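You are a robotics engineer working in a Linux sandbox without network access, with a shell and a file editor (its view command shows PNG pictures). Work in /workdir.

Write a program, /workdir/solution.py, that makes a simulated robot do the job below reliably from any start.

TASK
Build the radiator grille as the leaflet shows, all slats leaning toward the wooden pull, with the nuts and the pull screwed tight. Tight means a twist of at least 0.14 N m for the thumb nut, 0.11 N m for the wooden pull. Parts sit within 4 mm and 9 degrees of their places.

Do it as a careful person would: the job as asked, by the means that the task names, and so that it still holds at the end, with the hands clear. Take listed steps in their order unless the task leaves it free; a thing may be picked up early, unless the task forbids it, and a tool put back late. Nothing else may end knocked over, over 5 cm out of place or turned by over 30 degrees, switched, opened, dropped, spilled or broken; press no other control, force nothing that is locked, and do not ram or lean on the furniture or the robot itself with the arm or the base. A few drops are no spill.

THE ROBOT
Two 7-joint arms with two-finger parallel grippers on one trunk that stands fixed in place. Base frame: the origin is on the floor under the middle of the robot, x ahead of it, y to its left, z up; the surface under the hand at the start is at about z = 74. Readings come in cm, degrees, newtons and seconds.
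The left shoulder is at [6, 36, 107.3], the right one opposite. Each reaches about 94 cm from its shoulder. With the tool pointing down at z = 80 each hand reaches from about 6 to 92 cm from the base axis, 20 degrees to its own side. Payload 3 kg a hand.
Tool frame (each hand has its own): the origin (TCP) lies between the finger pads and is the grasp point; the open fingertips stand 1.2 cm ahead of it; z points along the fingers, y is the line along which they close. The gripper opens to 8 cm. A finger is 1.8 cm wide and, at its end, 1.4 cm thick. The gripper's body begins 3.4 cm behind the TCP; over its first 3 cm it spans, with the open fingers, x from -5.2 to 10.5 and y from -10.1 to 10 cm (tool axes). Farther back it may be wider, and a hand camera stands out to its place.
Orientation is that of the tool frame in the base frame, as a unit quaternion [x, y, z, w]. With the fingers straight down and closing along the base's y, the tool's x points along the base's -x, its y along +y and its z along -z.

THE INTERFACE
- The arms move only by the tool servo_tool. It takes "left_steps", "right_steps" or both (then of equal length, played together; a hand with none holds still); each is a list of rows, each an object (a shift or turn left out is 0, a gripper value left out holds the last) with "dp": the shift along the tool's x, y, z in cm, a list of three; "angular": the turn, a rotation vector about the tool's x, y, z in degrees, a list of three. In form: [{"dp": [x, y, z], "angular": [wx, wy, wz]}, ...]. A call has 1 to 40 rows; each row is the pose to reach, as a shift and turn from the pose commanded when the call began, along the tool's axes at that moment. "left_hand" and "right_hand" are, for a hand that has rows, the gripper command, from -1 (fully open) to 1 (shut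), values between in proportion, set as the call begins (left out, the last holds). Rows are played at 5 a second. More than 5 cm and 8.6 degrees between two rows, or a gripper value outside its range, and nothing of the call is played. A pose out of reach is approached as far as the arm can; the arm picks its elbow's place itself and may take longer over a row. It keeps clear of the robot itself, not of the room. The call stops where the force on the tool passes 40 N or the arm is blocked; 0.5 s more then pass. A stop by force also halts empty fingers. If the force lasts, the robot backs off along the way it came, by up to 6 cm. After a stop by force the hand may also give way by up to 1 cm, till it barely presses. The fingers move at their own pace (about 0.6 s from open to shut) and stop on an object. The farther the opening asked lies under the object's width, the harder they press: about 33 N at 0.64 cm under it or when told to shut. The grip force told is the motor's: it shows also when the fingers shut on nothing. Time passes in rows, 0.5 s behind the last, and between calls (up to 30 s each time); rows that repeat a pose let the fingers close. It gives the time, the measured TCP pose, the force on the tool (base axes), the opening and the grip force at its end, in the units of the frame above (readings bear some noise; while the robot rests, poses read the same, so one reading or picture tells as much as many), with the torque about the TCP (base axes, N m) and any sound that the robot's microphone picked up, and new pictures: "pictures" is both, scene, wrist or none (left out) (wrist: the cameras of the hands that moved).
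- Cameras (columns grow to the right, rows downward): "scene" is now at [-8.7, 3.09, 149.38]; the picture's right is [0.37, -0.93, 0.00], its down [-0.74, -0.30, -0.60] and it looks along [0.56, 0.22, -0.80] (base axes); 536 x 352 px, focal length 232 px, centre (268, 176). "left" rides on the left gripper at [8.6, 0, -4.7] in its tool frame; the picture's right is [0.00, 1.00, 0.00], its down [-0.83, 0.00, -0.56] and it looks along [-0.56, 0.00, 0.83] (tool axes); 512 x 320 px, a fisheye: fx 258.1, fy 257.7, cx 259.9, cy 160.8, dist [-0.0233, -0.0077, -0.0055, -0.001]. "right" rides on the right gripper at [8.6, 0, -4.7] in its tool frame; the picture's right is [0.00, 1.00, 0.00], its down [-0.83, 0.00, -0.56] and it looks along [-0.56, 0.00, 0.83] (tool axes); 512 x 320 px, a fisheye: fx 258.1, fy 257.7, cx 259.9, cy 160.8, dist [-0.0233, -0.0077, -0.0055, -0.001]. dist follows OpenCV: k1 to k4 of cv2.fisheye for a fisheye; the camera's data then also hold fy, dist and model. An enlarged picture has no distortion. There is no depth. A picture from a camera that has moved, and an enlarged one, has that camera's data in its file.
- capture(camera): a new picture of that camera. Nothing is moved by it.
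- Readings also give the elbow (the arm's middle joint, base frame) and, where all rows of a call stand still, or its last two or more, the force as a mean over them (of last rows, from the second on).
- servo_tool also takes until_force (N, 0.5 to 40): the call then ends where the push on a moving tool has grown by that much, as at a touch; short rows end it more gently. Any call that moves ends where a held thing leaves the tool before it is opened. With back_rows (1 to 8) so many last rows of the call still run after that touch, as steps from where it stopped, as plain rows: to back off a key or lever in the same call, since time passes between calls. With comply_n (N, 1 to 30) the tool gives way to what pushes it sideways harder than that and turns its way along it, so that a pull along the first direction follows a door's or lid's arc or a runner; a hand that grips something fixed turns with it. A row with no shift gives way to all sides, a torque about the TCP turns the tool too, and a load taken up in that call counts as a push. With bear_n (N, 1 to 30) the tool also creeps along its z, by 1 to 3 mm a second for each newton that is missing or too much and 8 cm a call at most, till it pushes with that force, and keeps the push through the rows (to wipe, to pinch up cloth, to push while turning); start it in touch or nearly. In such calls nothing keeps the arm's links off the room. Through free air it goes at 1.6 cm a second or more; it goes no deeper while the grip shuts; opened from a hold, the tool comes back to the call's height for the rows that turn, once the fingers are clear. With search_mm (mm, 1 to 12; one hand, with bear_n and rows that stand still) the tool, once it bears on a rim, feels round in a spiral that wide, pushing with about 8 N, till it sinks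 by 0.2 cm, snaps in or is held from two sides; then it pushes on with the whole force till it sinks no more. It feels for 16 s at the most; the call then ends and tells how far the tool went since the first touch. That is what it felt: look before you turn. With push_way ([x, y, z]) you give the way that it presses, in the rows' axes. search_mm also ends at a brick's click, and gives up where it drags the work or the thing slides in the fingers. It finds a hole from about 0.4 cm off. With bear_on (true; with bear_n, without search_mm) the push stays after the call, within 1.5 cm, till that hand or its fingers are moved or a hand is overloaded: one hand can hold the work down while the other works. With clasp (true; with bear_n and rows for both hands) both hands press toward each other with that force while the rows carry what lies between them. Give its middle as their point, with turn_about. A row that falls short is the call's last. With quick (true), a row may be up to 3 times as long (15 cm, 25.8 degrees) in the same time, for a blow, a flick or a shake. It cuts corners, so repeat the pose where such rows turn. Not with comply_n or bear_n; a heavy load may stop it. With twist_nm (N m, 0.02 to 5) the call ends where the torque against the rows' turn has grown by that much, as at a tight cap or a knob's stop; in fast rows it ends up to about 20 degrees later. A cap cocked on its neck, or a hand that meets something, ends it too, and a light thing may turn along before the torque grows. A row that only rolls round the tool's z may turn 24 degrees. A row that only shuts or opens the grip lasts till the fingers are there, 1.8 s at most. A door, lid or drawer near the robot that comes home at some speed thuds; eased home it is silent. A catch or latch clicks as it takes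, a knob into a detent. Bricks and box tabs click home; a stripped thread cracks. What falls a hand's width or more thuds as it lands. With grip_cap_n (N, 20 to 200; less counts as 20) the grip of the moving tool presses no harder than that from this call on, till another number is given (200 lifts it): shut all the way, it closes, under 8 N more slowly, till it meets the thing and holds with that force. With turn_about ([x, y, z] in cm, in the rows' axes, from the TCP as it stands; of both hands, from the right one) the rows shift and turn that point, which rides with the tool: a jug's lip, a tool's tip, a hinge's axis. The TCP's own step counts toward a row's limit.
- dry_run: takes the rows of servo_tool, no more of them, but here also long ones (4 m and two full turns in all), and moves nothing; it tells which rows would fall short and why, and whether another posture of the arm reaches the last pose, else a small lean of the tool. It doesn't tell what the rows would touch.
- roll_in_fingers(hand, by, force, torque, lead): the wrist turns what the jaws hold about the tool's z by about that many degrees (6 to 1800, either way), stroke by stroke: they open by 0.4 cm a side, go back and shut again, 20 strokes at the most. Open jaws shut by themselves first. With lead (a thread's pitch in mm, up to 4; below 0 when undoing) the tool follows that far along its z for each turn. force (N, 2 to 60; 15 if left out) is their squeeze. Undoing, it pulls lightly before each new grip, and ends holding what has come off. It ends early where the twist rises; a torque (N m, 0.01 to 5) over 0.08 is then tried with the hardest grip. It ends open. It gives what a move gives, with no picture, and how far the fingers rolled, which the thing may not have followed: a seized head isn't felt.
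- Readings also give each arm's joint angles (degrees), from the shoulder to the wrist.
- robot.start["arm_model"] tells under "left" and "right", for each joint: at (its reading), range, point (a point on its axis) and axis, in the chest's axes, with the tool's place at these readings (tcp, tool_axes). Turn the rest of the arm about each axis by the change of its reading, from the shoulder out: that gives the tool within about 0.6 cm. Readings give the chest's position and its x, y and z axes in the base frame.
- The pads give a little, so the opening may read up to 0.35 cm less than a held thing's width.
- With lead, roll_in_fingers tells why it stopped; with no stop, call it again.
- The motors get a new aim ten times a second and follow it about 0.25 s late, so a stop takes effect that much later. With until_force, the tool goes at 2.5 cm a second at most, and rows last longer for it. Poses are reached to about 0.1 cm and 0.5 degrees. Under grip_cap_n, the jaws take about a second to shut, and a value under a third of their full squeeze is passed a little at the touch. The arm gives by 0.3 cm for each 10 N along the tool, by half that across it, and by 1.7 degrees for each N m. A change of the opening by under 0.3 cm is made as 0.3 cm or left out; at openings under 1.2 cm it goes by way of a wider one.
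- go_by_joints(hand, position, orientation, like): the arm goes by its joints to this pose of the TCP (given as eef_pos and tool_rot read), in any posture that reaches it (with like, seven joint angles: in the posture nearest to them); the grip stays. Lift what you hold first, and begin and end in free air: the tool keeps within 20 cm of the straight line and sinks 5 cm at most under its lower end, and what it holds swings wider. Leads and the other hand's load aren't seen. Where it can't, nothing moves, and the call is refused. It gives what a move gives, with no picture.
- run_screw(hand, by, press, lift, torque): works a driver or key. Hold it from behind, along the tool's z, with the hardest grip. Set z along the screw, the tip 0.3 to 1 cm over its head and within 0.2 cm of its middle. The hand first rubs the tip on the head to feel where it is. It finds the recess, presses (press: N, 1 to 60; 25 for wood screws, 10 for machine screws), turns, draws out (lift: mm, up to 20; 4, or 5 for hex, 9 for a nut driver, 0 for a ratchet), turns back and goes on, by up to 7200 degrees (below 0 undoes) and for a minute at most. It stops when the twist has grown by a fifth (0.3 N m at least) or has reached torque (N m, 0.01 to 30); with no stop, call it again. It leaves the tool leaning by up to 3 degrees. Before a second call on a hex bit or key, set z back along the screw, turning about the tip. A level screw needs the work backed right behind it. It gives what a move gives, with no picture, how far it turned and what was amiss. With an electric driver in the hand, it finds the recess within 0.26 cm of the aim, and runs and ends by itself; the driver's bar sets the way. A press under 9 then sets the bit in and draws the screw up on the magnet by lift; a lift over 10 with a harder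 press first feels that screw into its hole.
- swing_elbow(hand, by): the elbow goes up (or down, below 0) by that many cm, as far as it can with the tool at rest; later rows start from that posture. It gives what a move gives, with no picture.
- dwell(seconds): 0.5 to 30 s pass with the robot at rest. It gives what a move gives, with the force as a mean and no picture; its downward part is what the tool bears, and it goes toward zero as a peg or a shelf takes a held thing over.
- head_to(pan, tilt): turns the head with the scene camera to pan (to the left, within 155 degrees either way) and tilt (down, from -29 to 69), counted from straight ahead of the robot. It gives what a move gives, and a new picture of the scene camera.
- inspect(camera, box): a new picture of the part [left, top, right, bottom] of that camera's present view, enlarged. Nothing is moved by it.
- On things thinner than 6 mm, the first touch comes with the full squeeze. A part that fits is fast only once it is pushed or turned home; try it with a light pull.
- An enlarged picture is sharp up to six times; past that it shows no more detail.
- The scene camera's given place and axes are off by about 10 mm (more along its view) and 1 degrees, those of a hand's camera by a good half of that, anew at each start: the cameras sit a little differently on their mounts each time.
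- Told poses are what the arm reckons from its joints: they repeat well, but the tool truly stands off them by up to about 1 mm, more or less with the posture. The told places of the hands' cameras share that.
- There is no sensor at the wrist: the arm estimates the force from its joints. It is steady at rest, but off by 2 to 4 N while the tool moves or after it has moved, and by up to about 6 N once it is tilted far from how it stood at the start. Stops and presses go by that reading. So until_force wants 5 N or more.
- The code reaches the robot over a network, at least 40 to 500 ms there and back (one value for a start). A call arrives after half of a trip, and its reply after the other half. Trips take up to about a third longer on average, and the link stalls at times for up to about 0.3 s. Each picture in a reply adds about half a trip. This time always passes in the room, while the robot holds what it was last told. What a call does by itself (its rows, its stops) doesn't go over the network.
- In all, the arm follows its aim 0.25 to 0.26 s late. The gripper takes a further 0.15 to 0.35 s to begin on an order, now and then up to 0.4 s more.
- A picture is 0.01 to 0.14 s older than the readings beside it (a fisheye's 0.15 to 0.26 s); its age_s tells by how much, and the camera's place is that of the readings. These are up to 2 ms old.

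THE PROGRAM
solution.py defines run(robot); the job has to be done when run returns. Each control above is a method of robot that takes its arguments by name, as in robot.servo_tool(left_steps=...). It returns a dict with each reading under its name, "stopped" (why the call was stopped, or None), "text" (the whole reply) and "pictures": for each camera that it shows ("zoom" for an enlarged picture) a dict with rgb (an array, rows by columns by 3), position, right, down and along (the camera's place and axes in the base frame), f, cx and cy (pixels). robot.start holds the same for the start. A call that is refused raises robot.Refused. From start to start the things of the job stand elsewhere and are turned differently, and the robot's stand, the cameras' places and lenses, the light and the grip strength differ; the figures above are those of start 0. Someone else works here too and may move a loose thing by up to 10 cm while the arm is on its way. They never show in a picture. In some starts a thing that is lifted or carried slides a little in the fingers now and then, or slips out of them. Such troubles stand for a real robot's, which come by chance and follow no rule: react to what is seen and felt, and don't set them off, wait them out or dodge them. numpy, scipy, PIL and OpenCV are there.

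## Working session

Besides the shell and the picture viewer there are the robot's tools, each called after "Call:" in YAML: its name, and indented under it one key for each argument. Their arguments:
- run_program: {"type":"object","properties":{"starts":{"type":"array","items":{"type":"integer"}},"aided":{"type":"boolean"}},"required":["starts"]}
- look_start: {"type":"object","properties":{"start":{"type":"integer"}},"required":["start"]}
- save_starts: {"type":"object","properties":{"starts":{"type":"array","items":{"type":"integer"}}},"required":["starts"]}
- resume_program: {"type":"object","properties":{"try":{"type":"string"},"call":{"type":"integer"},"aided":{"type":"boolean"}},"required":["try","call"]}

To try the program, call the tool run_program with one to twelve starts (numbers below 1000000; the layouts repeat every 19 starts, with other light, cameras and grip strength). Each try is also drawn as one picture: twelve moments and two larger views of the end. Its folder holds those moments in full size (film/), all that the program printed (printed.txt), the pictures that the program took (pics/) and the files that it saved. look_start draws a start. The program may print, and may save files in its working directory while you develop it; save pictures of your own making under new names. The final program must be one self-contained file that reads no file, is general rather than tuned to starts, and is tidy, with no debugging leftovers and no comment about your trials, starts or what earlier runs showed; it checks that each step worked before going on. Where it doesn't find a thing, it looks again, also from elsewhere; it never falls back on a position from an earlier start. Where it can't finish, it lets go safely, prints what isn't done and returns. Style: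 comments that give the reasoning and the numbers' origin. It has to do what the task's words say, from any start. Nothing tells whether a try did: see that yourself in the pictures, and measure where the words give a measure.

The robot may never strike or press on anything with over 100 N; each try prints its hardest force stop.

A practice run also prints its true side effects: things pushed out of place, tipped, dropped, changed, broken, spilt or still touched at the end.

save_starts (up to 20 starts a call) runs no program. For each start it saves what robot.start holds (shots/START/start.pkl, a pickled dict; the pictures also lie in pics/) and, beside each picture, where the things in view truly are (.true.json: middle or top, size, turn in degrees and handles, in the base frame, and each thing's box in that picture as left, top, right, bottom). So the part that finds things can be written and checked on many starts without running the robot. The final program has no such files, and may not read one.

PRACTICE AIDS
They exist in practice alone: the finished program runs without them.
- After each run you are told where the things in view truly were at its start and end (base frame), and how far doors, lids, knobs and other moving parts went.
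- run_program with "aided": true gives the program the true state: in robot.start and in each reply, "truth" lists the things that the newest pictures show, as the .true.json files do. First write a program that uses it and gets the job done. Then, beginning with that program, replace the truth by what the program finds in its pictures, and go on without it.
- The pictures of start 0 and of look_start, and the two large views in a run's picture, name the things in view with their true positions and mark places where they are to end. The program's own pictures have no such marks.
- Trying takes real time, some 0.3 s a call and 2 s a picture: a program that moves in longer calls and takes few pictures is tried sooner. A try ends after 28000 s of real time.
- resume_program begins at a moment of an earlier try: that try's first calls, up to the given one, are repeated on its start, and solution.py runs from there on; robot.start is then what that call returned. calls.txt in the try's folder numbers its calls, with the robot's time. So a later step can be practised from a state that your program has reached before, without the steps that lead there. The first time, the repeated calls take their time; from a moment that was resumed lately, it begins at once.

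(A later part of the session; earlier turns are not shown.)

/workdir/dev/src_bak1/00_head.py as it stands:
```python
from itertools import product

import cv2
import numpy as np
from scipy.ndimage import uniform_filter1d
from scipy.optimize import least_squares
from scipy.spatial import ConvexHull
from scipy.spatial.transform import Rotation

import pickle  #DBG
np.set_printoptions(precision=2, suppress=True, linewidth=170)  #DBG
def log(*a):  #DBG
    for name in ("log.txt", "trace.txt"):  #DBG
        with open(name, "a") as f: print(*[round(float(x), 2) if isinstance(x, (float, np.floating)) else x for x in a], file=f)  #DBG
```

```bash
cd /workdir; ls; ls dev dev/src; wc -l dev/src/*; ls runs | tail -5; ls runs/024_start3 runs/024_start3/pics
```

```text
dev
out
pics
runs
shots
solution.py
start0
dev:
_snip.py
base.py
build.py
cal1.py
cal2.py
cal3.py
cal4.py
cal5.py
feas.py
kin.py
lib.py
m1.py
m2.py
mont.py
ortho.py
r
shapefit.py
src
src_bak1
sub.py
sv.py
svtest.py
t1.py
t2.py
t3.py
t4.py
t5.py
t6.py
t7.py
tile.py
truth.py

dev/src:
00_head.py
10_geometry.py
15_parts.py
20_vision.py
25_find.py
30_arm.py
35_body.py
40_bench.py
50_skills.py
60_fitter.py
90_debug.py
   16 dev/src/00_head.py
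  197 dev/src/10_geometry.py
  153 dev/src/15_parts.py
  216 dev/src/20_vision.py
  193 dev/src/25_find.py
   83 dev/src/30_arm.py
  295 dev/src/35_body.py
  205 dev/src/40_bench.py
  261 dev/src/50_skills.py
  214 dev/src/60_fitter.py
   20 dev/src/90_debug.py
 1853 total
022_start6
022_start7
022_start8
023_start3
024_start3
runs/024_start3:
calls.txt
film
film.png
pics
poses.pkl
printed.txt
solution.py
trace.txt

runs/024_start3/pics:
000_left.json
000_left.png
000_right.json
000_right.png
000_scene.json
000_scene.png
003_scene.json
003_scene.png
007_zoom.json
007_zoom.png
011_zoom.json
011_zoom.png
015_zoom.json
015_zoom.png
019_zoom.json
019_zoom.png
022_zoom.json
022_zoom.png
026_zoom.json
026_zoom.png
```

```bash
cd /workdir/dev/src; cat 00_head.py 10_geometry.py 15_parts.py
```

```text
from contextlib import suppress
from functools import cached_property, partial
from itertools import groupby, islice, product

import cv2
import numpy as np
from scipy.ndimage import uniform_filter1d
from scipy.optimize import least_squares, linear_sum_assignment
from scipy.spatial import ConvexHull
from scipy.spatial.transform import Rotation

import pickle  #DBG
np.set_printoptions(precision=2, suppress=True, linewidth=170)  #DBG
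def log(*a):  #DBG
    for name in ("log.txt", "trace.txt"):  #DBG
        with open(name, "a") as f: print(*[round(float(x), 2) if isinstance(x, (float, np.floating)) else x for x in a], file=f)  #DBG
# ----------------------------------------------------------------------------------------------
# Poses
# ----------------------------------------------------------------------------------------------

X, Y, Z = np.eye(3)
DOWN = np.diag([-1.0, 1.0, -1.0])  # the tool pointing down and closing along the base's y


def turn(axis, degrees):
    """The rotation matrix for a turn about a unit axis."""
    return Rotation.from_rotvec(np.radians(degrees) * np.asarray(axis, float)).as_matrix()


def unit(v):
    return v / np.maximum(np.linalg.norm(v, axis=-1, keepdims=True), 1e-12)


def wrap(degrees, period=360.0):
    return (degrees + period / 2) % period - period / 2


def heading(v):
    return np.degrees(np.arctan2(v[1], v[0]))


def least(choices):
    """Of tuples that begin with a cost, the cheapest."""
    return min(choices, key=lambda choice: choice[0])


class Pose:
    """A rigid placement: rotation matrix R and position p. a @ b is b given in a's axes."""

    def __init__(self, p=(0, 0, 0), R=np.eye(3)):
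        self.p, self.R = np.array(p, float), np.array(R, float)

    def __matmul__(self, other):
        return Pose(self.at(other.p), self.R @ other.R)

    def inverse(self):
        return Pose(-self.R.T @ self.p, self.R.T)

    def at(self, points):
        """Points given in this pose's axes, in the parent's axes."""
        return np.asarray(points, float) @ self.R.T + self.p

    def local(self, points):
        return (np.asarray(points, float) - self.p) @ self.R

    def shifted(self, by):
        """Shifted along the parent's axes."""
        return Pose(self.p + by, self.R)

    def stepped(self, step):
        """Shifted by step[:3] and turned by the rotation vector step[3:] (radians), in its own axes."""
        return self @ Pose(step[:3], Rotation.from_rotvec(step[3:]).as_matrix())

    def moved(self, x=0.0, y=0.0, z=0.0):
        """Shifted along its own axes."""
        return self @ Pose((x, y, z))

    def turned(self, axis, degrees):
        """Turned about one of its own axes."""
        return self @ Pose(R=turn(axis, degrees))

    def step_to(self, other):
        return np.r_[self.local(other.p), Rotation.from_matrix(self.R.T @ other.R).as_rotvec()]

    def apart(self, other):
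        """Distance (cm) and angle (degrees) between two poses."""
        step = self.step_to(other)
        return np.linalg.norm(step[:3]), np.degrees(np.linalg.norm(step[3:]))

    @property
    def yaw(self):
        return heading(self.R[:, 0])


def flat(x, y, z, yaw=0.0):
    return Pose((x, y, z), turn(Z, yaw))


# ----------------------------------------------------------------------------------------------
# Shapes: what a camera can see of a part (its edges) and what the part hides (convex solids)
# ----------------------------------------------------------------------------------------------

class Shape:
    def __init__(self):
        self.points = np.zeros((0, 3))     # samples along the edges
        self.tangents = np.zeros((0, 3))
        self.faces = np.zeros((0, 2, 3))   # on a round surface: the normals on both sides, else zeros
        self.solids = []                   # each as rows (normal, offset) of its bounding planes
        self.corners = []                  # the corners of each solid

    @cached_property
    def bounds(self):
        corners = np.vstack(self.corners)
        return corners.min(0), corners.max(0)

    @cached_property
    def spine(self):
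        """Points along the middle line of its longest way."""
        low, high = self.bounds
        longest = np.diag(high - low)[(high - low).argmax()]
        return (low + high) / 2 + np.outer(np.linspace(-0.45, 0.45, 9), longest)

    def _add(self, points, tangents, faces=0.0):
        self.points = np.vstack([self.points, points])
        self.tangents = np.vstack([self.tangents, np.broadcast_to(tangents, points.shape)])
        self.faces = np.vstack([self.faces, np.broadcast_to(faces, (len(points), 2, 3))])

    def line(self, a, b, spacing=0.5, faces=0.0):
        a, b = np.array(a, float), np.array(b, float)
        count = max(1, round(np.linalg.norm(b - a) / spacing))
        self._add(a + np.outer((np.arange(count) + 0.5) / count, b - a), unit(b - a), faces)

    def outline(self, corners, spacing=0.5):
        for a, b in zip(corners, [*corners[1:], corners[0]]):
            self.line(a, b, spacing)

    def circle(self, centre, radius, count=20):
        angles = np.arange(count) * 2 * np.pi / count
        out = np.c_[np.cos(angles), np.sin(angles), np.zeros(count)]
        self._add(np.asarray(centre) + radius * out, np.cross(Z, out))

    def solid(self, corners):
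        self.corners.append(np.array(corners, float))
        self.solids.append(np.unique(ConvexHull(corners).equations.round(6), axis=0))

    def block(self, xs, ys, zs):
        self.solid([(x, y, z) for x in xs for y in ys for z in zs])

    def lathe(self, foot, profile, spacing=0.25, sides=32):
        """A round solid on an upright axis; profile lists (radius, height). Its contour depends on the view."""
        angles = np.arange(sides) * 2 * np.pi / sides
        out = np.c_[np.cos(angles), np.sin(angles), np.zeros(sides)]
        rings = [np.asarray(foot) + radius * out + height * Z for radius, height in profile]
        for low, high in zip(rings, rings[1:]):
            normals = unit(np.cross(np.roll(low, -1, 0) - low, high - low))
            for k in range(sides):
                self.line(low[k], high[k], spacing, normals[[k - 1, k]])
            self.solid(np.vstack([low[::2], high[::2]]))


class Thing:
    """A shape at a pose in the base frame."""

    def __init__(self, name, shape, pose):
        self.name, self.shape, self.pose = name, shape, pose

    def distance(self, points):
        """About how far points are from a thing of one solid, erring on the near side; inside it, minus the depth."""
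        planes, = self.shape.solids
        beyond = self.pose.local(points) @ planes[:, :3].T + planes[:, 3]
        return np.linalg.norm(beyond.clip(0), axis=-1) + beyond.max(-1).clip(None, 0)

    def hides(self, points, eye):
        """Which of the points lie behind (or inside) this thing, seen from the eye."""
        points, eye = self.pose.local(points), self.pose.local(eye)
        hidden, rays = np.zeros(len(points), bool), unit(points - eye)
        for planes, corners in zip(self.shape.solids, self.shape.corners):
            towards = unit(corners - eye)  # rays outside the cone round the solid's corners can be passed over
            middle = unit(towards.sum(0))
            cone = (towards @ middle).min()
            near = (rays @ middle >= (cone if cone > 0 else -1)) & ~hidden
            if not near.any():
                continue
            # The solid is shrunk by 0.2 mm so that it doesn't hide its own front edges.
            out_at_point = points[near] @ planes[:, :3].T + planes[:, 3] + 0.02
            rise = eye @ planes[:, :3].T + planes[:, 3] + 0.02 - out_at_point
            cut = -out_at_point / np.where(np.abs(rise) < 1e-9, 1e-9, rise)
            enter = np.where(rise <= -1e-9, cut, 0).max(1).clip(0)
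            leave = np.where(rise > -1e-9, cut, 1).min(1).clip(None, 1)
            hidden[near] = enter < leave
        return hidden


class Balls:
    """Spheres that stand for a part of the robot."""

    def __init__(self, centres, radii):
        self.centres, self.radii = np.array(centres, float), np.array(radii, float)

    def hides(self, points, eye):
        rays, towards = points - eye, self.centres - eye
        along = (rays @ towards.T / (rays ** 2).sum(1)[:, None]).clip(0, 1)
        return (np.linalg.norm(along[..., None] * rays[:, None] - towards, axis=2) < self.radii).any(1)

    def gaps(self, centres, radii):
        """The distance from each of the given spheres to the nearest of these."""
        return (np.linalg.norm(centres[..., None, :] - self.centres, axis=-1) - self.radii).min(-1) - radii


def box_distance(points, low, high):
    """Distance from points to a box along the axes; inside it, minus the depth."""
    beyond = np.maximum(low - points, points - high)
    return np.linalg.norm(beyond.clip(0), axis=-1) + beyond.max(-1).clip(None, 0)
# ----------------------------------------------------------------------------------------------
# The kit, in cm, as measured in enlarged pictures. Each part's origin is the middle of its
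# underside, with x along its length. The frame's +x points to the pull, a rail's the way it leans.
# ----------------------------------------------------------------------------------------------

TABLE = 74.0                      # the work surface, from the robot's description
STUD_X, STUD_Y, STUD_TOP = 16.2, 7.4, 6.2
PULL_STUD_X, PULL_STUD_TOP = 16.7, 2.55
FRAME_BED = 1.4                   # the face that the rails lie on
BAR_HALF_LENGTH, BAR_HALF_WIDTH, BAR_HOLE = 17.5, 1.1, 0.4
RAIL_HEIGHT, STRIP_HEIGHT = 3.0, 0.8
STRIP_REST = 1.2                  # the strips wait on a stand this high
SLOTS, SLOT_PITCH, LEAN = 11, 2.6, 30.0
SLAT_HALF_LENGTH, SLAT_HALF_THICKNESS, SLAT_HEIGHT = 8.5, 0.3, 2.4
SLAT_REST = 0.6                   # the slats wait on edge in a rack, this far above the table
NUT_RADIUS, NUT_HEIGHT = 1.1, 1.2
PULL_PROFILE = [(1.1, 0), (1.1, 1.3), (0.81, 2.05), (0.81, 2.87), (1.4, 3.3), (1.4, 4.4), (1.13, 4.66)]
PULL_HEIGHT = 4.66
PULL_SLOPE = 5.2                  # degrees; lying down, the pull rests on the rims of its foot and its head
THREAD_MM = 1.0
LEAFLET_LEAN = 25.0


def slot_middle(k, height):
    """Where the middle line of slot k (0 is farthest from the pull) is at a height above the rail's underside."""
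    return (k - SLOTS // 2) * SLOT_PITCH + (height - 1.8) * np.tan(np.radians(LEAN))


def frame_shape():
    shape = Shape()
    # The boards' edges are rounded, so their contours show a little inside the true corners.
    length, low, bed = 18.48, 0.08, FRAME_BED - 0.02
    for z in (low, bed):
        shape.outline([(14.73, 5.52, z), (-14.73, 5.52, z), (-14.73, -5.52, z), (14.73, -5.52, z)], 0.6)
    shape.outline([(length, 10, low), (-length, 10, low), (-length, -10, low), (length, -10, low)], 0.6)
    lip = [(8.67, bed), (8.67, 2.68), (8.99, 2.99), (10, 2.99), (10, low)]
    for side in (-1, 1):
        shape.block((-length, length), (side * 5.52, side * 10), (low, bed))
        shape.block((side * 14.73, side * length), (-10, 10), (low, bed))
        shape.solid([(x, side * y, z) for x in (-length, length) for y, z in lip])
        shape.line((side * length, -8.67, bed), (side * length, 8.67, bed), 0.4)
        for y, z in (lip[0], lip[1], lip[3]):
            shape.line((-length, side * y, z), (length, side * y, z), 0.6)
        for end in (-1, 1):
            for (y0, z0), (y1, z1) in zip(lip, lip[1:]):
                shape.line((end * length, side * y0, z0), (end * length, side * y1, z1), 0.4)
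            shape.lathe((end * STUD_X, side * STUD_Y, 0), [(0.29, 3.0), (0.29, STUD_TOP - 0.1)], 0.4, 16)
    shape.lathe((PULL_STUD_X, 0, 0), [(0.29, FRAME_BED + 0.1), (0.29, PULL_STUD_TOP - 0.1)], 0.3, 16)
    return shape


def bar_holes(shape, height):
    for end in (-1, 1):
        shape.circle((end * STUD_X, 0, height), BAR_HOLE)


def rail_shape():
    shape = Shape()
    length, width, top, floor, half = BAR_HALF_LENGTH, BAR_HALF_WIDTH, RAIL_HEIGHT, 0.6, 0.41
    profile, teeth = [(-length, 0), (-length, top)], []
    wall = [(-length, floor), (-length, top)]
    for k in range(SLOTS):
        over = [(slot_middle(k, 2.8) - half, top), (slot_middle(k, 2.8) - half, 2.8),
                (slot_middle(k, floor) - half, floor)]
        teeth.append(wall + over)
        wall = [(slot_middle(k, floor) + half, floor), (slot_middle(k, 2.77) + half, 2.77),
                (slot_middle(k, 2.77) + half + 0.29, top)]
        profile += over + wall
    profile += [(length, top), (length, 0)]
    for tooth in [*teeth, wall + [(length, top), (length, floor)]]:
        shape.solid([(x, y, z) for x, z in tooth for y in (-width, width)])
    shape.block((-length, length), (-width, width), (0, floor))
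    for y in (-width, width):
        shape.outline([(x, y, z) for x, z in profile], 0.6)
    for x, z in profile:
        if z in (0, top):
            shape.line((x, -width, z), (x, width, z), 0.45)
    bar_holes(shape, top)
    return shape


def strip_shape():
    shape = Shape()
    length, width = BAR_HALF_LENGTH, BAR_HALF_WIDTH - 0.01
    shape.block((-length, length), (-width, width), (0, STRIP_HEIGHT))
    for z in (0, STRIP_HEIGHT):
        for side in (-1, 1):
            shape.line((-length, side * width, z), (length, side * width, z), 0.6)
            shape.line((side * length, -width, z), (side * length, width, z), 0.25)
    bar_holes(shape, STRIP_HEIGHT)
    return shape


def slat_shape():
    shape = Shape()
    length, half, top, bevel = SLAT_HALF_LENGTH, SLAT_HALF_THICKNESS, SLAT_HEIGHT, 0.1
    section = [(half, bevel), (half, top - bevel), (half - bevel, top), (bevel - half, top),
               (-half, top - bevel), (-half, bevel), (bevel - half, 0), (half - bevel, 0)]
    shape.solid([(x, y, z) for x in (-length, length) for y, z in section])
    for side in (-1, 1):
        for z in (bevel, top - bevel):
            shape.line((-length, side * half, z), (length, side * half, z), 0.5)
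        for z in (0, top):
            shape.line((side * length, bevel - half, z), (side * length, half - bevel, z), 0.07)
        for y in (-half, half):
            shape.line((side * length, y, bevel), (side * length, y, top - bevel), 0.3)
    return shape


def nut_shape():
    shape = Shape()
    shape.lathe((0, 0, 0), [(NUT_RADIUS, 0.1), (NUT_RADIUS, NUT_HEIGHT - 0.1)], 0.15)
    shape.lathe((0, 0, 0), [(1.0, NUT_HEIGHT - 0.11), (1.0, NUT_HEIGHT)], 1.0)
    shape.circle((0, 0, NUT_HEIGHT), 0.3, 24)
    for z in (0.1, NUT_HEIGHT - 0.1):
        shape.circle((0, 0, z), NUT_RADIUS, 40)
    return shape


def pull_shape():
    shape = Shape()
    shape.lathe((0, 0, 0), PULL_PROFILE, 0.15)
    for radius, z in (PULL_PROFILE[0], *PULL_PROFILE[4:]):
        shape.circle((0, 0, z), radius, 32)
    shape.circle((0, 0, 0), 0.3, 10)
    return shape


def leaflet_shape():
    """An A3 sheet that stands as a tent with a second one; its origin is the middle of its foot, x points behind it."""
    shape = Shape()
    apex = np.radians(2 * LEAFLET_LEAN)
    section = [(0, 0), (0, 29.7), (29.7 * np.sin(apex), 29.7 * (1 - np.cos(apex)))]
    shape.solid([(x, y, z) for x, z in section for y in (-21, 21)])
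    shape.outline([(0, -21, 0), (0, 21, 0), (0, 21, 29.7), (0, -21, 29.7)], 1.0)
    return shape


def holder_shape(half_length, half_width, height):
    shape = Shape()
    shape.block((-half_length, half_length), (-half_width, half_width), (0, height))
    return shape


SHAPES = {"frame": frame_shape(), "rail": rail_shape(), "strip": strip_shape(), "slat": slat_shape(),
          "nut": nut_shape(), "pull": pull_shape(), "leaflet": leaflet_shape(),
          "stand": holder_shape(10.8, 4.3, STRIP_REST), "rack": holder_shape(5.3, 16.8, SLAT_REST)}


def part(name, pose):
    return Thing(name, SHAPES[name], pose)
```

```bash
cd /workdir/dev/src; cat 30_arm.py 35_body.py
```

```text
# ----------------------------------------------------------------------------------------------
# Kinematics. The robot keeps its arms off itself but not off the room, so postures are chosen here.
# ----------------------------------------------------------------------------------------------

def spins(axis, degrees):
    """Rotation matrices about one axis for an array of angles."""
    K, angles = np.cross(np.eye(3), axis), np.radians(degrees)[..., None, None]
    return np.eye(3) + np.sin(angles) * K + (1 - np.cos(angles)) * (K @ K)


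def apply(R, v):
    return np.einsum("...ij,...j->...i", R, v)


def angle_about(axis, a, b):
    """The turn about an axis that carries a round to b."""
    return np.degrees(np.arctan2(np.cross(a, b) @ axis, (a * b).sum(-1) - (a @ axis) * (b @ axis)))


def two_turns(outer, inner, a, b, branch):
    """The turns about two axes at right angles that carry a to b; NaN where there are none."""
    on_outer, on_inner = b @ outer, a @ inner
    across = branch * np.sqrt((b * b).sum(-1) - on_outer ** 2 - on_inner ** 2)
    between = np.outer(on_outer, outer) + np.outer(on_inner, inner) + np.outer(across, np.cross(outer, inner))
    return angle_about(outer, between, b), angle_about(inner, a, between)


class Chain:
    """An arm's joints, from robot.start["arm_model"]."""

    # Balls that cover the hand, in the tool's axes: fingers, both ends of the body, camera, flange.
    HAND = np.array([(0, 3, -1.5, 3.5), (0, -3, -1.5, 3.5), (-1, 6.5, -7, 5), (-1, -6.5, -7, 5),
                     (8.6, 0, -5.5, 2.7), (0, 0, -13.5, 6.5)])
    RADII = np.r_[7, 7, 7, 7, 6.5, 6.5, 6.5, 6.5, 5, 5, 6, HAND[:, 3]]

    def __init__(self, start, side):
        model, chest = start["arm_model"][side], np.array(start["chest position"])
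        self.rest, self.limits = np.array(model["at"], float), np.array(model["range"], float)
        self.points, self.axes = model["point"] + chest, unit(np.array(model["axis"], float))
        self.tool = Pose(model["tcp"] + chest, Rotation.from_matrix(np.transpose(model["tool_axes"])).as_matrix())
        self.inward = -1 if side == "left" else 1

    def forward(self, joints):
        """For rows of joint angles: the tool's position and rotation, and the balls that cover the arm."""
        R, p, points, axes = np.tile(np.eye(3), (len(joints), 1, 1)), np.zeros((len(joints), 3)), [], []
        for point, axis, angles in zip(self.points, self.axes, (joints - self.rest).T):
            points.append(R @ point + p)
            axes.append(R @ axis)
            R = R @ spins(axis, angles)
            p = points[-1] - R @ point
        p, R = R @ self.tool.p + p, R @ self.tool.R
        shoulder, upper, elbow, wrist = points[1:5]
        back = axes[4] * np.sign(((elbow - wrist) * axes[4]).sum(1, keepdims=True))
        bulge = wrist + 8 * self.inward * axes[5]  # the forearm passes the wrist on the robot's side
        balls = [shoulder + 6.5 * axes[1], shoulder - 6.5 * axes[1], (shoulder + upper) / 2, upper,
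                 elbow + 6 * axes[3], elbow - 6 * axes[3], wrist + 36 * back, wrist + 25 * back, bulge + 12 * back,
                 bulge, wrist, *(p + R @ ball for ball in self.HAND[:, :3])]
        return p, R, np.stack(balls, 1)

    @np.errstate(invalid="ignore")
    def postures(self, pose, margin=5):
        """All postures for a pose. With the last joint sampled, the other six follow in closed form."""
        axes, shoulder, elbow, wrist = self.axes, self.points[0], self.points[3], self.points[4]
        grids = np.meshgrid(np.arange(*self.limits[6], 2.0), (-1, 1), (-1, 1), (-1, 1))
        last, bend, wrist_branch, shoulder_branch = (grid.ravel() for grid in grids)
        whole, undo = pose @ self.tool.inverse(), spins(axes[6], self.rest[6] - last)
        R = whole.R @ undo  # what the first six joints have to do together
        reach = whole.at(undo @ (wrist - self.points[6]) + self.points[6]) - shoulder
        lower, upper = wrist - elbow, shoulder - elbow
        cosine = (lower @ lower + upper @ upper - (reach ** 2).sum(1)) / 2 / np.sqrt((lower @ lower) * (upper @ upper))
        q4 = angle_about(axes[3], lower, upper) + bend * np.degrees(np.arccos(cosine))
        q5, q6 = two_turns(axes[4], axes[5], -apply(R.transpose(0, 2, 1), reach), spins(axes[3], -q4) @ upper - lower,
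                           wrist_branch)
        R = R @ spins(axes[5], -q6) @ spins(axes[4], -q5) @ spins(axes[3], -q4)
        q1, q2 = two_turns(axes[0], axes[1], axes[2], R @ axes[2], shoulder_branch)
        q3 = angle_about(axes[2], axes[3], spins(axes[1], -q2) @ spins(axes[0], -q1) @ R @ axes[3])
        middle = self.limits.mean(1)
        joints = wrap(np.c_[q1, q2, q3, q4, q5, q6, last - self.rest[6]] + self.rest - middle) + middle
        return joints[self.margins(joints).min(1) > margin]

    def margins(self, joints):
        return np.minimum(joints - self.limits[:, 0], self.limits[:, 1] - joints)


# ----------------------------------------------------------------------------------------------
# Moving the arms and taking pictures
# ----------------------------------------------------------------------------------------------

class Trouble(Exception):
    """A step didn't work out; the message says what was seen or felt."""


TIP = 1.2          # the fingertips stand this far ahead of the TCP
PALM = 3.4         # the gripper's body begins this far behind it
CARRY = 88.0       # at this height of the TCP, hand and load pass well over everything on the bench
BENCH_TOP = 81.0   # nothing of the kit stands higher
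# The head, and the columns that carry the arms.
TRUNK = Balls([(-14, 0, 150), (-14, 0, 125), *((6, y, z) for y in (-36, 36) for z in (80, 94, 107))],
              [17, 15, 9, 9, 9, 9, 9, 9])


class Room:
    """What stands round the bench. Till the bench's edges have been seen, the room is taken to be tight."""

    def __init__(self):
        self.left, self.front = 59.0, 25.0
        self.leaflets = []

    def gaps(self, centres, radii):
        # A wall runs along the bench's left edge; short of the bench, a window frame stands 8 cm out of it.
        x, y = centres[..., 0], centres[..., 1]
        gaps = np.minimum(self.left - y, np.hypot((x - self.front + 20).clip(0), (self.left - 8 - y).clip(0)))
        for leaflet in self.leaflets:
            gaps = np.minimum(gaps, leaflet.distance(centres))
        return gaps - radii


def above(pose):
    """The pose drawn back along the tool's z to the carrying height."""
    return pose.moved(z=(CARRY - pose.p[2]) / pose.R[2, 2])


def hand_shape(opening):
    """What the hand hides from its own camera."""
    shape = Shape()
    shape.block((-3.2, 3.2), (-10, 10), (-9, -PALM))
    for side in (-1, 1):
        sections = ((TIP + 0.05, -0.05, 1.5), (-0.9, -0.05, 1.9), (-PALM, 0.6, 2.9))
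        shape.solid([(x, side * (opening / 2 + y), z) for z, *ys in sections for y in ys for x in (-1.05, 1.05)])
    return shape


class Arm:
    def __init__(self, body, side):
        self.body, self.side = body, side
        self.sign = 1 if side == "left" else -1
        self.chain = Chain(body.robot.start, side)
        self.mount = Mount(0.7, 0.7)  # the description gives a good half of 10 mm and 1 degree
        self.note(body.robot.start)
        self.aim = self.pose          # the pose last commanded, from which servo rows count
        self.told_camera = self.pose.inverse() @ View(body.robot.start["pictures"][side], self.mount).told
        self.load = self.grip = None  # the thing in the fingers, and how it was taken
        self.hold = Pose()            # its pose in the tool's axes, as last seen
        # High up before its own shoulder, the arm is out of the way of the other arm and the head's camera.
        self.home = Pose((48, 36 * self.sign, 124), DOWN)
        postures = self.chain.postures(self.home)
        self.at_home = self.balls(postures[np.abs(postures[:, [0, 2, 4, 6]]).sum(1).argmin()])

    def note(self, reply):
        readings = {key[len(self.side) + 1:]: value for key, value in reply.items() if key.startswith(self.side)}
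        self.pose = Pose(readings["eef_pos"], Rotation.from_quat(readings["tool_rot"]).as_matrix())
        self.joints = np.array(readings["joint angles"], float)
        self.opening, self.force = readings["grip_width"], np.array(readings["contact_force"])

    @property
    def other(self):
        return self.body.right if self is self.body.left else self.body.left

    def balls(self, joints=None):
        return Balls(self.chain.forward((self.joints if joints is None else joints)[None])[2][0], Chain.RADII)

    def gaps(self, joints, travelling=False):
        """For rows of joint angles, the least distance from the arm and its load to anything else."""
        p, R, centres = self.chain.forward(joints)
        centres, radii = centres[:, 2:], Chain.RADII[2:]  # the shoulder's two balls stay where they are
        hand = len(radii) - len(Chain.HAND)
        if self.load is not None:
            ends = np.vstack(self.load.shape.corners)
            line = self.hold.at(np.linspace(ends.min(0), ends.max(0), 5))
            centres = np.concatenate([centres, p[:, None] + line @ R.transpose(0, 2, 1)], 1)
            radii = np.r_[radii, [1.5] * len(line)]
        other = self.other.balls() if travelling else self.other.at_home
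        gaps = np.minimum(self.body.room.gaps(centres, radii), other.gaps(centres, radii))
        gaps[:, 2:] = np.minimum(gaps[:, 2:], TRUNK.gaps(centres[:, 2:], radii[2:]))
        # Down at the work, the hand's own way is checked part by part (Bench.clearance).
        high = slice(None if travelling else hand)
        gaps[:, high] = np.minimum(gaps[:, high], (centres[..., 2] - radii - BENCH_TOP)[:, high])
        return gaps[:, high].min(1) if travelling else np.minimum(gaps[:, high].min(1), gaps[:, hand:].min(1) + 3)

    def plan(self, poses, start=None):
        """The best posture for the first of some poses that the tool is to pass on straight lines, and its cost."""
        later, later_costs = None, None
        for pose in reversed(poses):
            joints = self.chain.postures(pose)
            if not len(joints):
                return None, np.inf
            # Near a joint's end the servo swings the elbow about on its own, so ends are shunned;
            # an upright elbow and a plain wrist keep the arm out of the cameras' way.
            gaps = self.gaps(joints)
            costs = (((20 - self.chain.margins(joints)).clip(0) / 8) ** 2).sum(1) + ((6 - gaps).clip(0) / 2) ** 2
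            costs += (joints[:, 2] / 60) ** 2 + (joints[:, 4] / 90) ** 2 + np.where(gaps < 0.5, np.inf, 0)
            if later is not None:
                costs += (later_costs + ((joints[:, None] - later) ** 2).sum(2) / 40 ** 2).min(1)
            later, later_costs = joints, costs
        costs = costs / len(poses) + (0 if start is None else np.linalg.norm(joints - start, axis=1) / 150)
        return joints[costs.argmin()], costs.min()

    def route(self, goal):
        """The postures to pass on the way to the goal posture: go_by_joints turns all joints evenly."""
        def leg_gaps(a, b):
            path = a[:, None] + np.linspace(0, 1, 16)[:, None] * (b - a)[:, None]
            gaps = self.gaps(path.reshape(-1, 7), travelling=True).reshape(len(path), -1)
            # go_by_joints itself wants the tool within 20 cm of the straight line and sinking 5 cm at most.
            p = self.chain.forward(path.reshape(-1, 7))[0].reshape(len(path), -1, 3)
            swing = np.linalg.norm(p - np.linspace(p[:, 0], p[:, -1], 16, axis=1), axis=2).max(1)
            sink = np.minimum(p[:, 0, 2], p[:, -1, 2]) - p[:, :, 2].min(1)
            return np.where((swing < 17) & (sink < 4), gaps.min(1), -np.inf)

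        start, goal = self.joints[None], goal[None]
        wanted = min(2.0, self.gaps(np.vstack([start, goal]), travelling=True).min() - 0.3)
        if leg_gaps(start, goal)[0] >= wanted:
            return [goal[0]]
        random = np.random.default_rng(0)
        for scatter in (10, 20, 35):
            vias = start + (goal - start) * random.uniform(0.2, 0.8, (150, 1)) + random.normal(0, scatter, (150, 7))
            vias = vias[self.chain.margins(vias).min(1) > 5]
            vias = vias[np.minimum(leg_gaps(np.repeat(start, len(vias), 0), vias), leg_gaps(vias, goal)) >= wanted]
            if len(vias):
                lengths = np.linalg.norm(vias - start, axis=1) + np.linalg.norm(vias - goal, axis=1)
                return [vias[lengths.argmin()], goal[0]]
        raise Trouble(f"the {self.side} arm finds no free way")

    def travel(self, pose, *then):
        """Goes by the joints to a pose in free air, in a posture that also suits the poses that follow."""
        self.rise()
        goal, cost = self.plan([pose, *then], self.joints)
        if cost == np.inf:
            raise Trouble(f"the {self.side} hand can't reach {pose.p.round()}")
        postures = self.route(goal)
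        p, R, _ = self.chain.forward(np.array(postures))
        self.body.trace(self.side, "travel", pose.p, "cost", cost, np.array(postures).round())  #DBG
        for joints, stop in zip(postures, [*map(Pose, p[:-1], R[:-1]), pose]):
            reply = self.body.call("go_by_joints", hand=self.side, position=stop.p.tolist(), like=joints.tolist(),
                                   orientation=Rotation.from_matrix(stop.R).as_quat().tolist())
            self.aim = self.pose if reply["stopped"] else stop
            if reply["stopped"]:
                raise Trouble(reply["stopped"])

    def servo(self, poses, opening=None, **options):
        """Plays poses as servo rows. Returns why the call was stopped, or None."""
        steps = [self.aim.step_to(pose) for pose in poses]
        options[self.side + "_steps"] = [{"dp": s[:3].tolist(), "angular": np.degrees(s[3:]).tolist()} for s in steps]
        if opening is not None:
            options[self.side + "_hand"] = float(1 - opening / 4)
        way = [self.aim, *poses]
        reply = self.body.call("servo_tool", **options)
        fell_short = "approached as far" in reply["text"]
        self.aim = self.pose if reply["stopped"] or fell_short else poses[-1]
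        if "on the row's line" in reply["text"]:  # after a touch, the robot's own aim stays on the way it was given
            way = [a.stepped(a.step_to(b) * t) for a, b in zip(way, poses) for t in np.linspace(0, 1, 13)]
            self.aim = min(way, key=lambda pose: np.hypot(*np.multiply(pose.apart(self.pose), (1, 0.1))))
        self.body.trace("   servo", len(poses), self.pose.p, "err", self.pose.p - poses[-1].p, np.degrees(poses[-1].step_to(self.pose)[3:]), "F", self.force, "w", self.opening, reply[self.side + "_gripper_force"])  #DBG
        return reply["stopped"] or ("out of reach" if fell_short else None)

    def line(self, goal, pace):
        """Rows along a straight line that start and end gently, with at most pace cm or 6 degrees between two."""
        distance, angle = self.aim.apart(goal)
        count = int(np.clip(np.ceil(np.pi / 2 * max(distance / pace, angle / 6)), 2, 38))
        step = self.aim.step_to(goal)
        return [self.aim.stepped(step * (1 - np.cos(np.pi * (k + 1) / count)) / 2) for k in range(count)]

    def slide(self, goal, pace=3.0, **options):
        """A straight move through what should be free air."""
        stopped = self.servo(self.line(goal, pace), **options)
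        if stopped:
            raise Trouble(stopped)

    def feel(self, goal, force, pace=0.4):
        """A slow straight move that ends at a touch. Returns how many cm short of the goal it ended."""
        self.servo(self.line(goal, pace), until_force=force)
        return self.pose.apart(goal)[0]

    def roll(self, degrees, advance=0.0, **options):
        """Turns the tool about its z, at the 24 degrees a row that a pure roll may take. Returns as servo does."""
        count = int(abs(degrees) / 23.5) + 1
        options[self.side + "_steps"] = [{"dp": [0, 0, advance * share], "angular": [0, 0, degrees * share]}
                                         for share in np.arange(1, count + 1) / count]
        goal = self.aim.turned(Z, degrees).moved(z=advance)
        stopped = self.body.call("servo_tool", **options)["stopped"]
        self.aim = self.pose if stopped else goal
        self.body.trace("   roll", round(degrees), self.pose.p, self.joints, "F", self.force, "w", self.opening)  #DBG
        return stopped

    def roll_back(self, start):
        """Undoes a roll to the right, of less than a full turn, and its advance."""
        self.roll(30 - (start.yaw - self.aim.yaw + 30) % 360, self.aim.local(start.p)[2])

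    def set_opening(self, opening):
        self.servo([self.aim], opening)

    def rise(self):
        """Back out to where the arm may travel."""
        if self.aim.p[2] < CARRY - 2.5:
            self.slide(above(self.aim))

    def park(self):
        if self.aim.apart(self.home)[0] > 1:
            self.travel(self.home)

    def viewpoint(self, target, distance, yaw, pitch):
        """A pose from which the camera looks at a point, as near the wished yaw and pitch as the arm reaches."""
        camera = self.told_camera @ self.mount.pose
        choices = []
        for more_yaw, more_pitch in product((0, -20, 20, -45, 45), (0, -15, 15)):
            R = turn(Z, yaw + more_yaw) @ turn(Y, pitch + more_pitch) @ DOWN
            pose = Pose(target - R @ camera.at((0, 0, distance)), R)
            pose.p[2] = max(pose.p[2], CARRY)
            choices.append((self.plan([pose])[1] + (abs(more_yaw) + abs(more_pitch)) / 15, pose))
            if choices[-1][0] < 1.5:
                break
        return least(choices)[1]

    def look(self, points=None):
        """A picture from the hand's camera; with points, enlarged round them."""
        self.body.settle()
        hand = Thing("hand", hand_shape(self.opening), self.pose)
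        return self.body.picture(self.side, self.mount, [hand, self.other.balls()], points)


class Body:
    """The robot as a whole. Every reply brings both arms' readings up to date."""

    def __init__(self, robot):
        self.robot, self.room = robot, Room()
        self.arms = self.left, self.right = Arm(self, "left"), Arm(self, "right")
        self.mount = Mount(1.2, 1.2)  # the head's camera is off by about 10 mm and 1 degree
        self.whole = {name: View(picture, Mount(0, 0)) for name, picture in robot.start["pictures"].items()}
        self.still = True

    def trace(self, *a):  #DBG
        with open("trace.txt", "a") as f: print(round(getattr(self, "clock", 0)), *a, file=f)  #DBG
    def call(self, name, **arguments):
        self.calls = getattr(self, "calls", 0) + 1  #DBG
        try:
            reply = getattr(self.robot, name)(**arguments)
        except self.robot.Refused as refusal:
            raise Trouble(f"{name} was refused: {refusal}") from None
        for arm in self.arms:
            arm.note(reply)
            if "commanded pose is now the measured" in reply["text"]:
                arm.aim = arm.pose
            if arm.load is not None:
                arm.load.pose = arm.pose @ arm.hold
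        self.still = name == "dwell"
        notes = [l for l in reply["text"].splitlines() if not l.startswith(("left_", "right_", "clock", "chest", "head", "stops so", "left joints", "right joints"))]  #DBG
        self.clock = reply["clock"]  #DBG
        if notes: log("   [%s %.0fs]" % (name, reply["clock"]), " | ".join(notes)[:230])  #DBG
        return reply

    def settle(self):
        """A move returns while the arm still creeps by half a millimetre, and pictures are a quarter second old."""
        if not self.still:
            self.call("dwell", seconds=0.5)

    def picture(self, camera, mount, blockers, points):
        self.calls = getattr(self, "calls", 0) + 1  #DBG
        if points is None:
            return View(self.robot.capture(camera=camera)["pictures"][camera], mount, blockers)
        whole = self.whole[camera]
        if camera != "scene":
            arm = getattr(self, camera)
            whole.told = arm.pose @ arm.told_camera
        whole.mount = mount
        size = np.array(whole.rgb.shape[1::-1])
        pixels = whole.project(np.asarray(points, float)).clip(0, size)
        half = np.maximum(np.ptp(pixels, axis=0) / 2 + 2, size / 12)  # sharp up to six times
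        middle = (pixels.min(0) + pixels.max(0)) / 2
        box = np.r_[(middle - half).clip(0, size), (middle + half).clip(0, size)].round().astype(int)
        return View(self.robot.inspect(camera=camera, box=box.tolist())["pictures"]["zoom"], mount, blockers)

    def aim_head(self, pan, tilt):
        self.whole["scene"] = View(self.call("head_to", pan=pan, tilt=tilt)["pictures"]["scene"], self.mount)

    def look(self, points):
        """An enlarged picture of some points from the head's camera."""
        self.settle()
        return self.picture("scene", self.mount, [arm.balls() for arm in self.arms], points)
```

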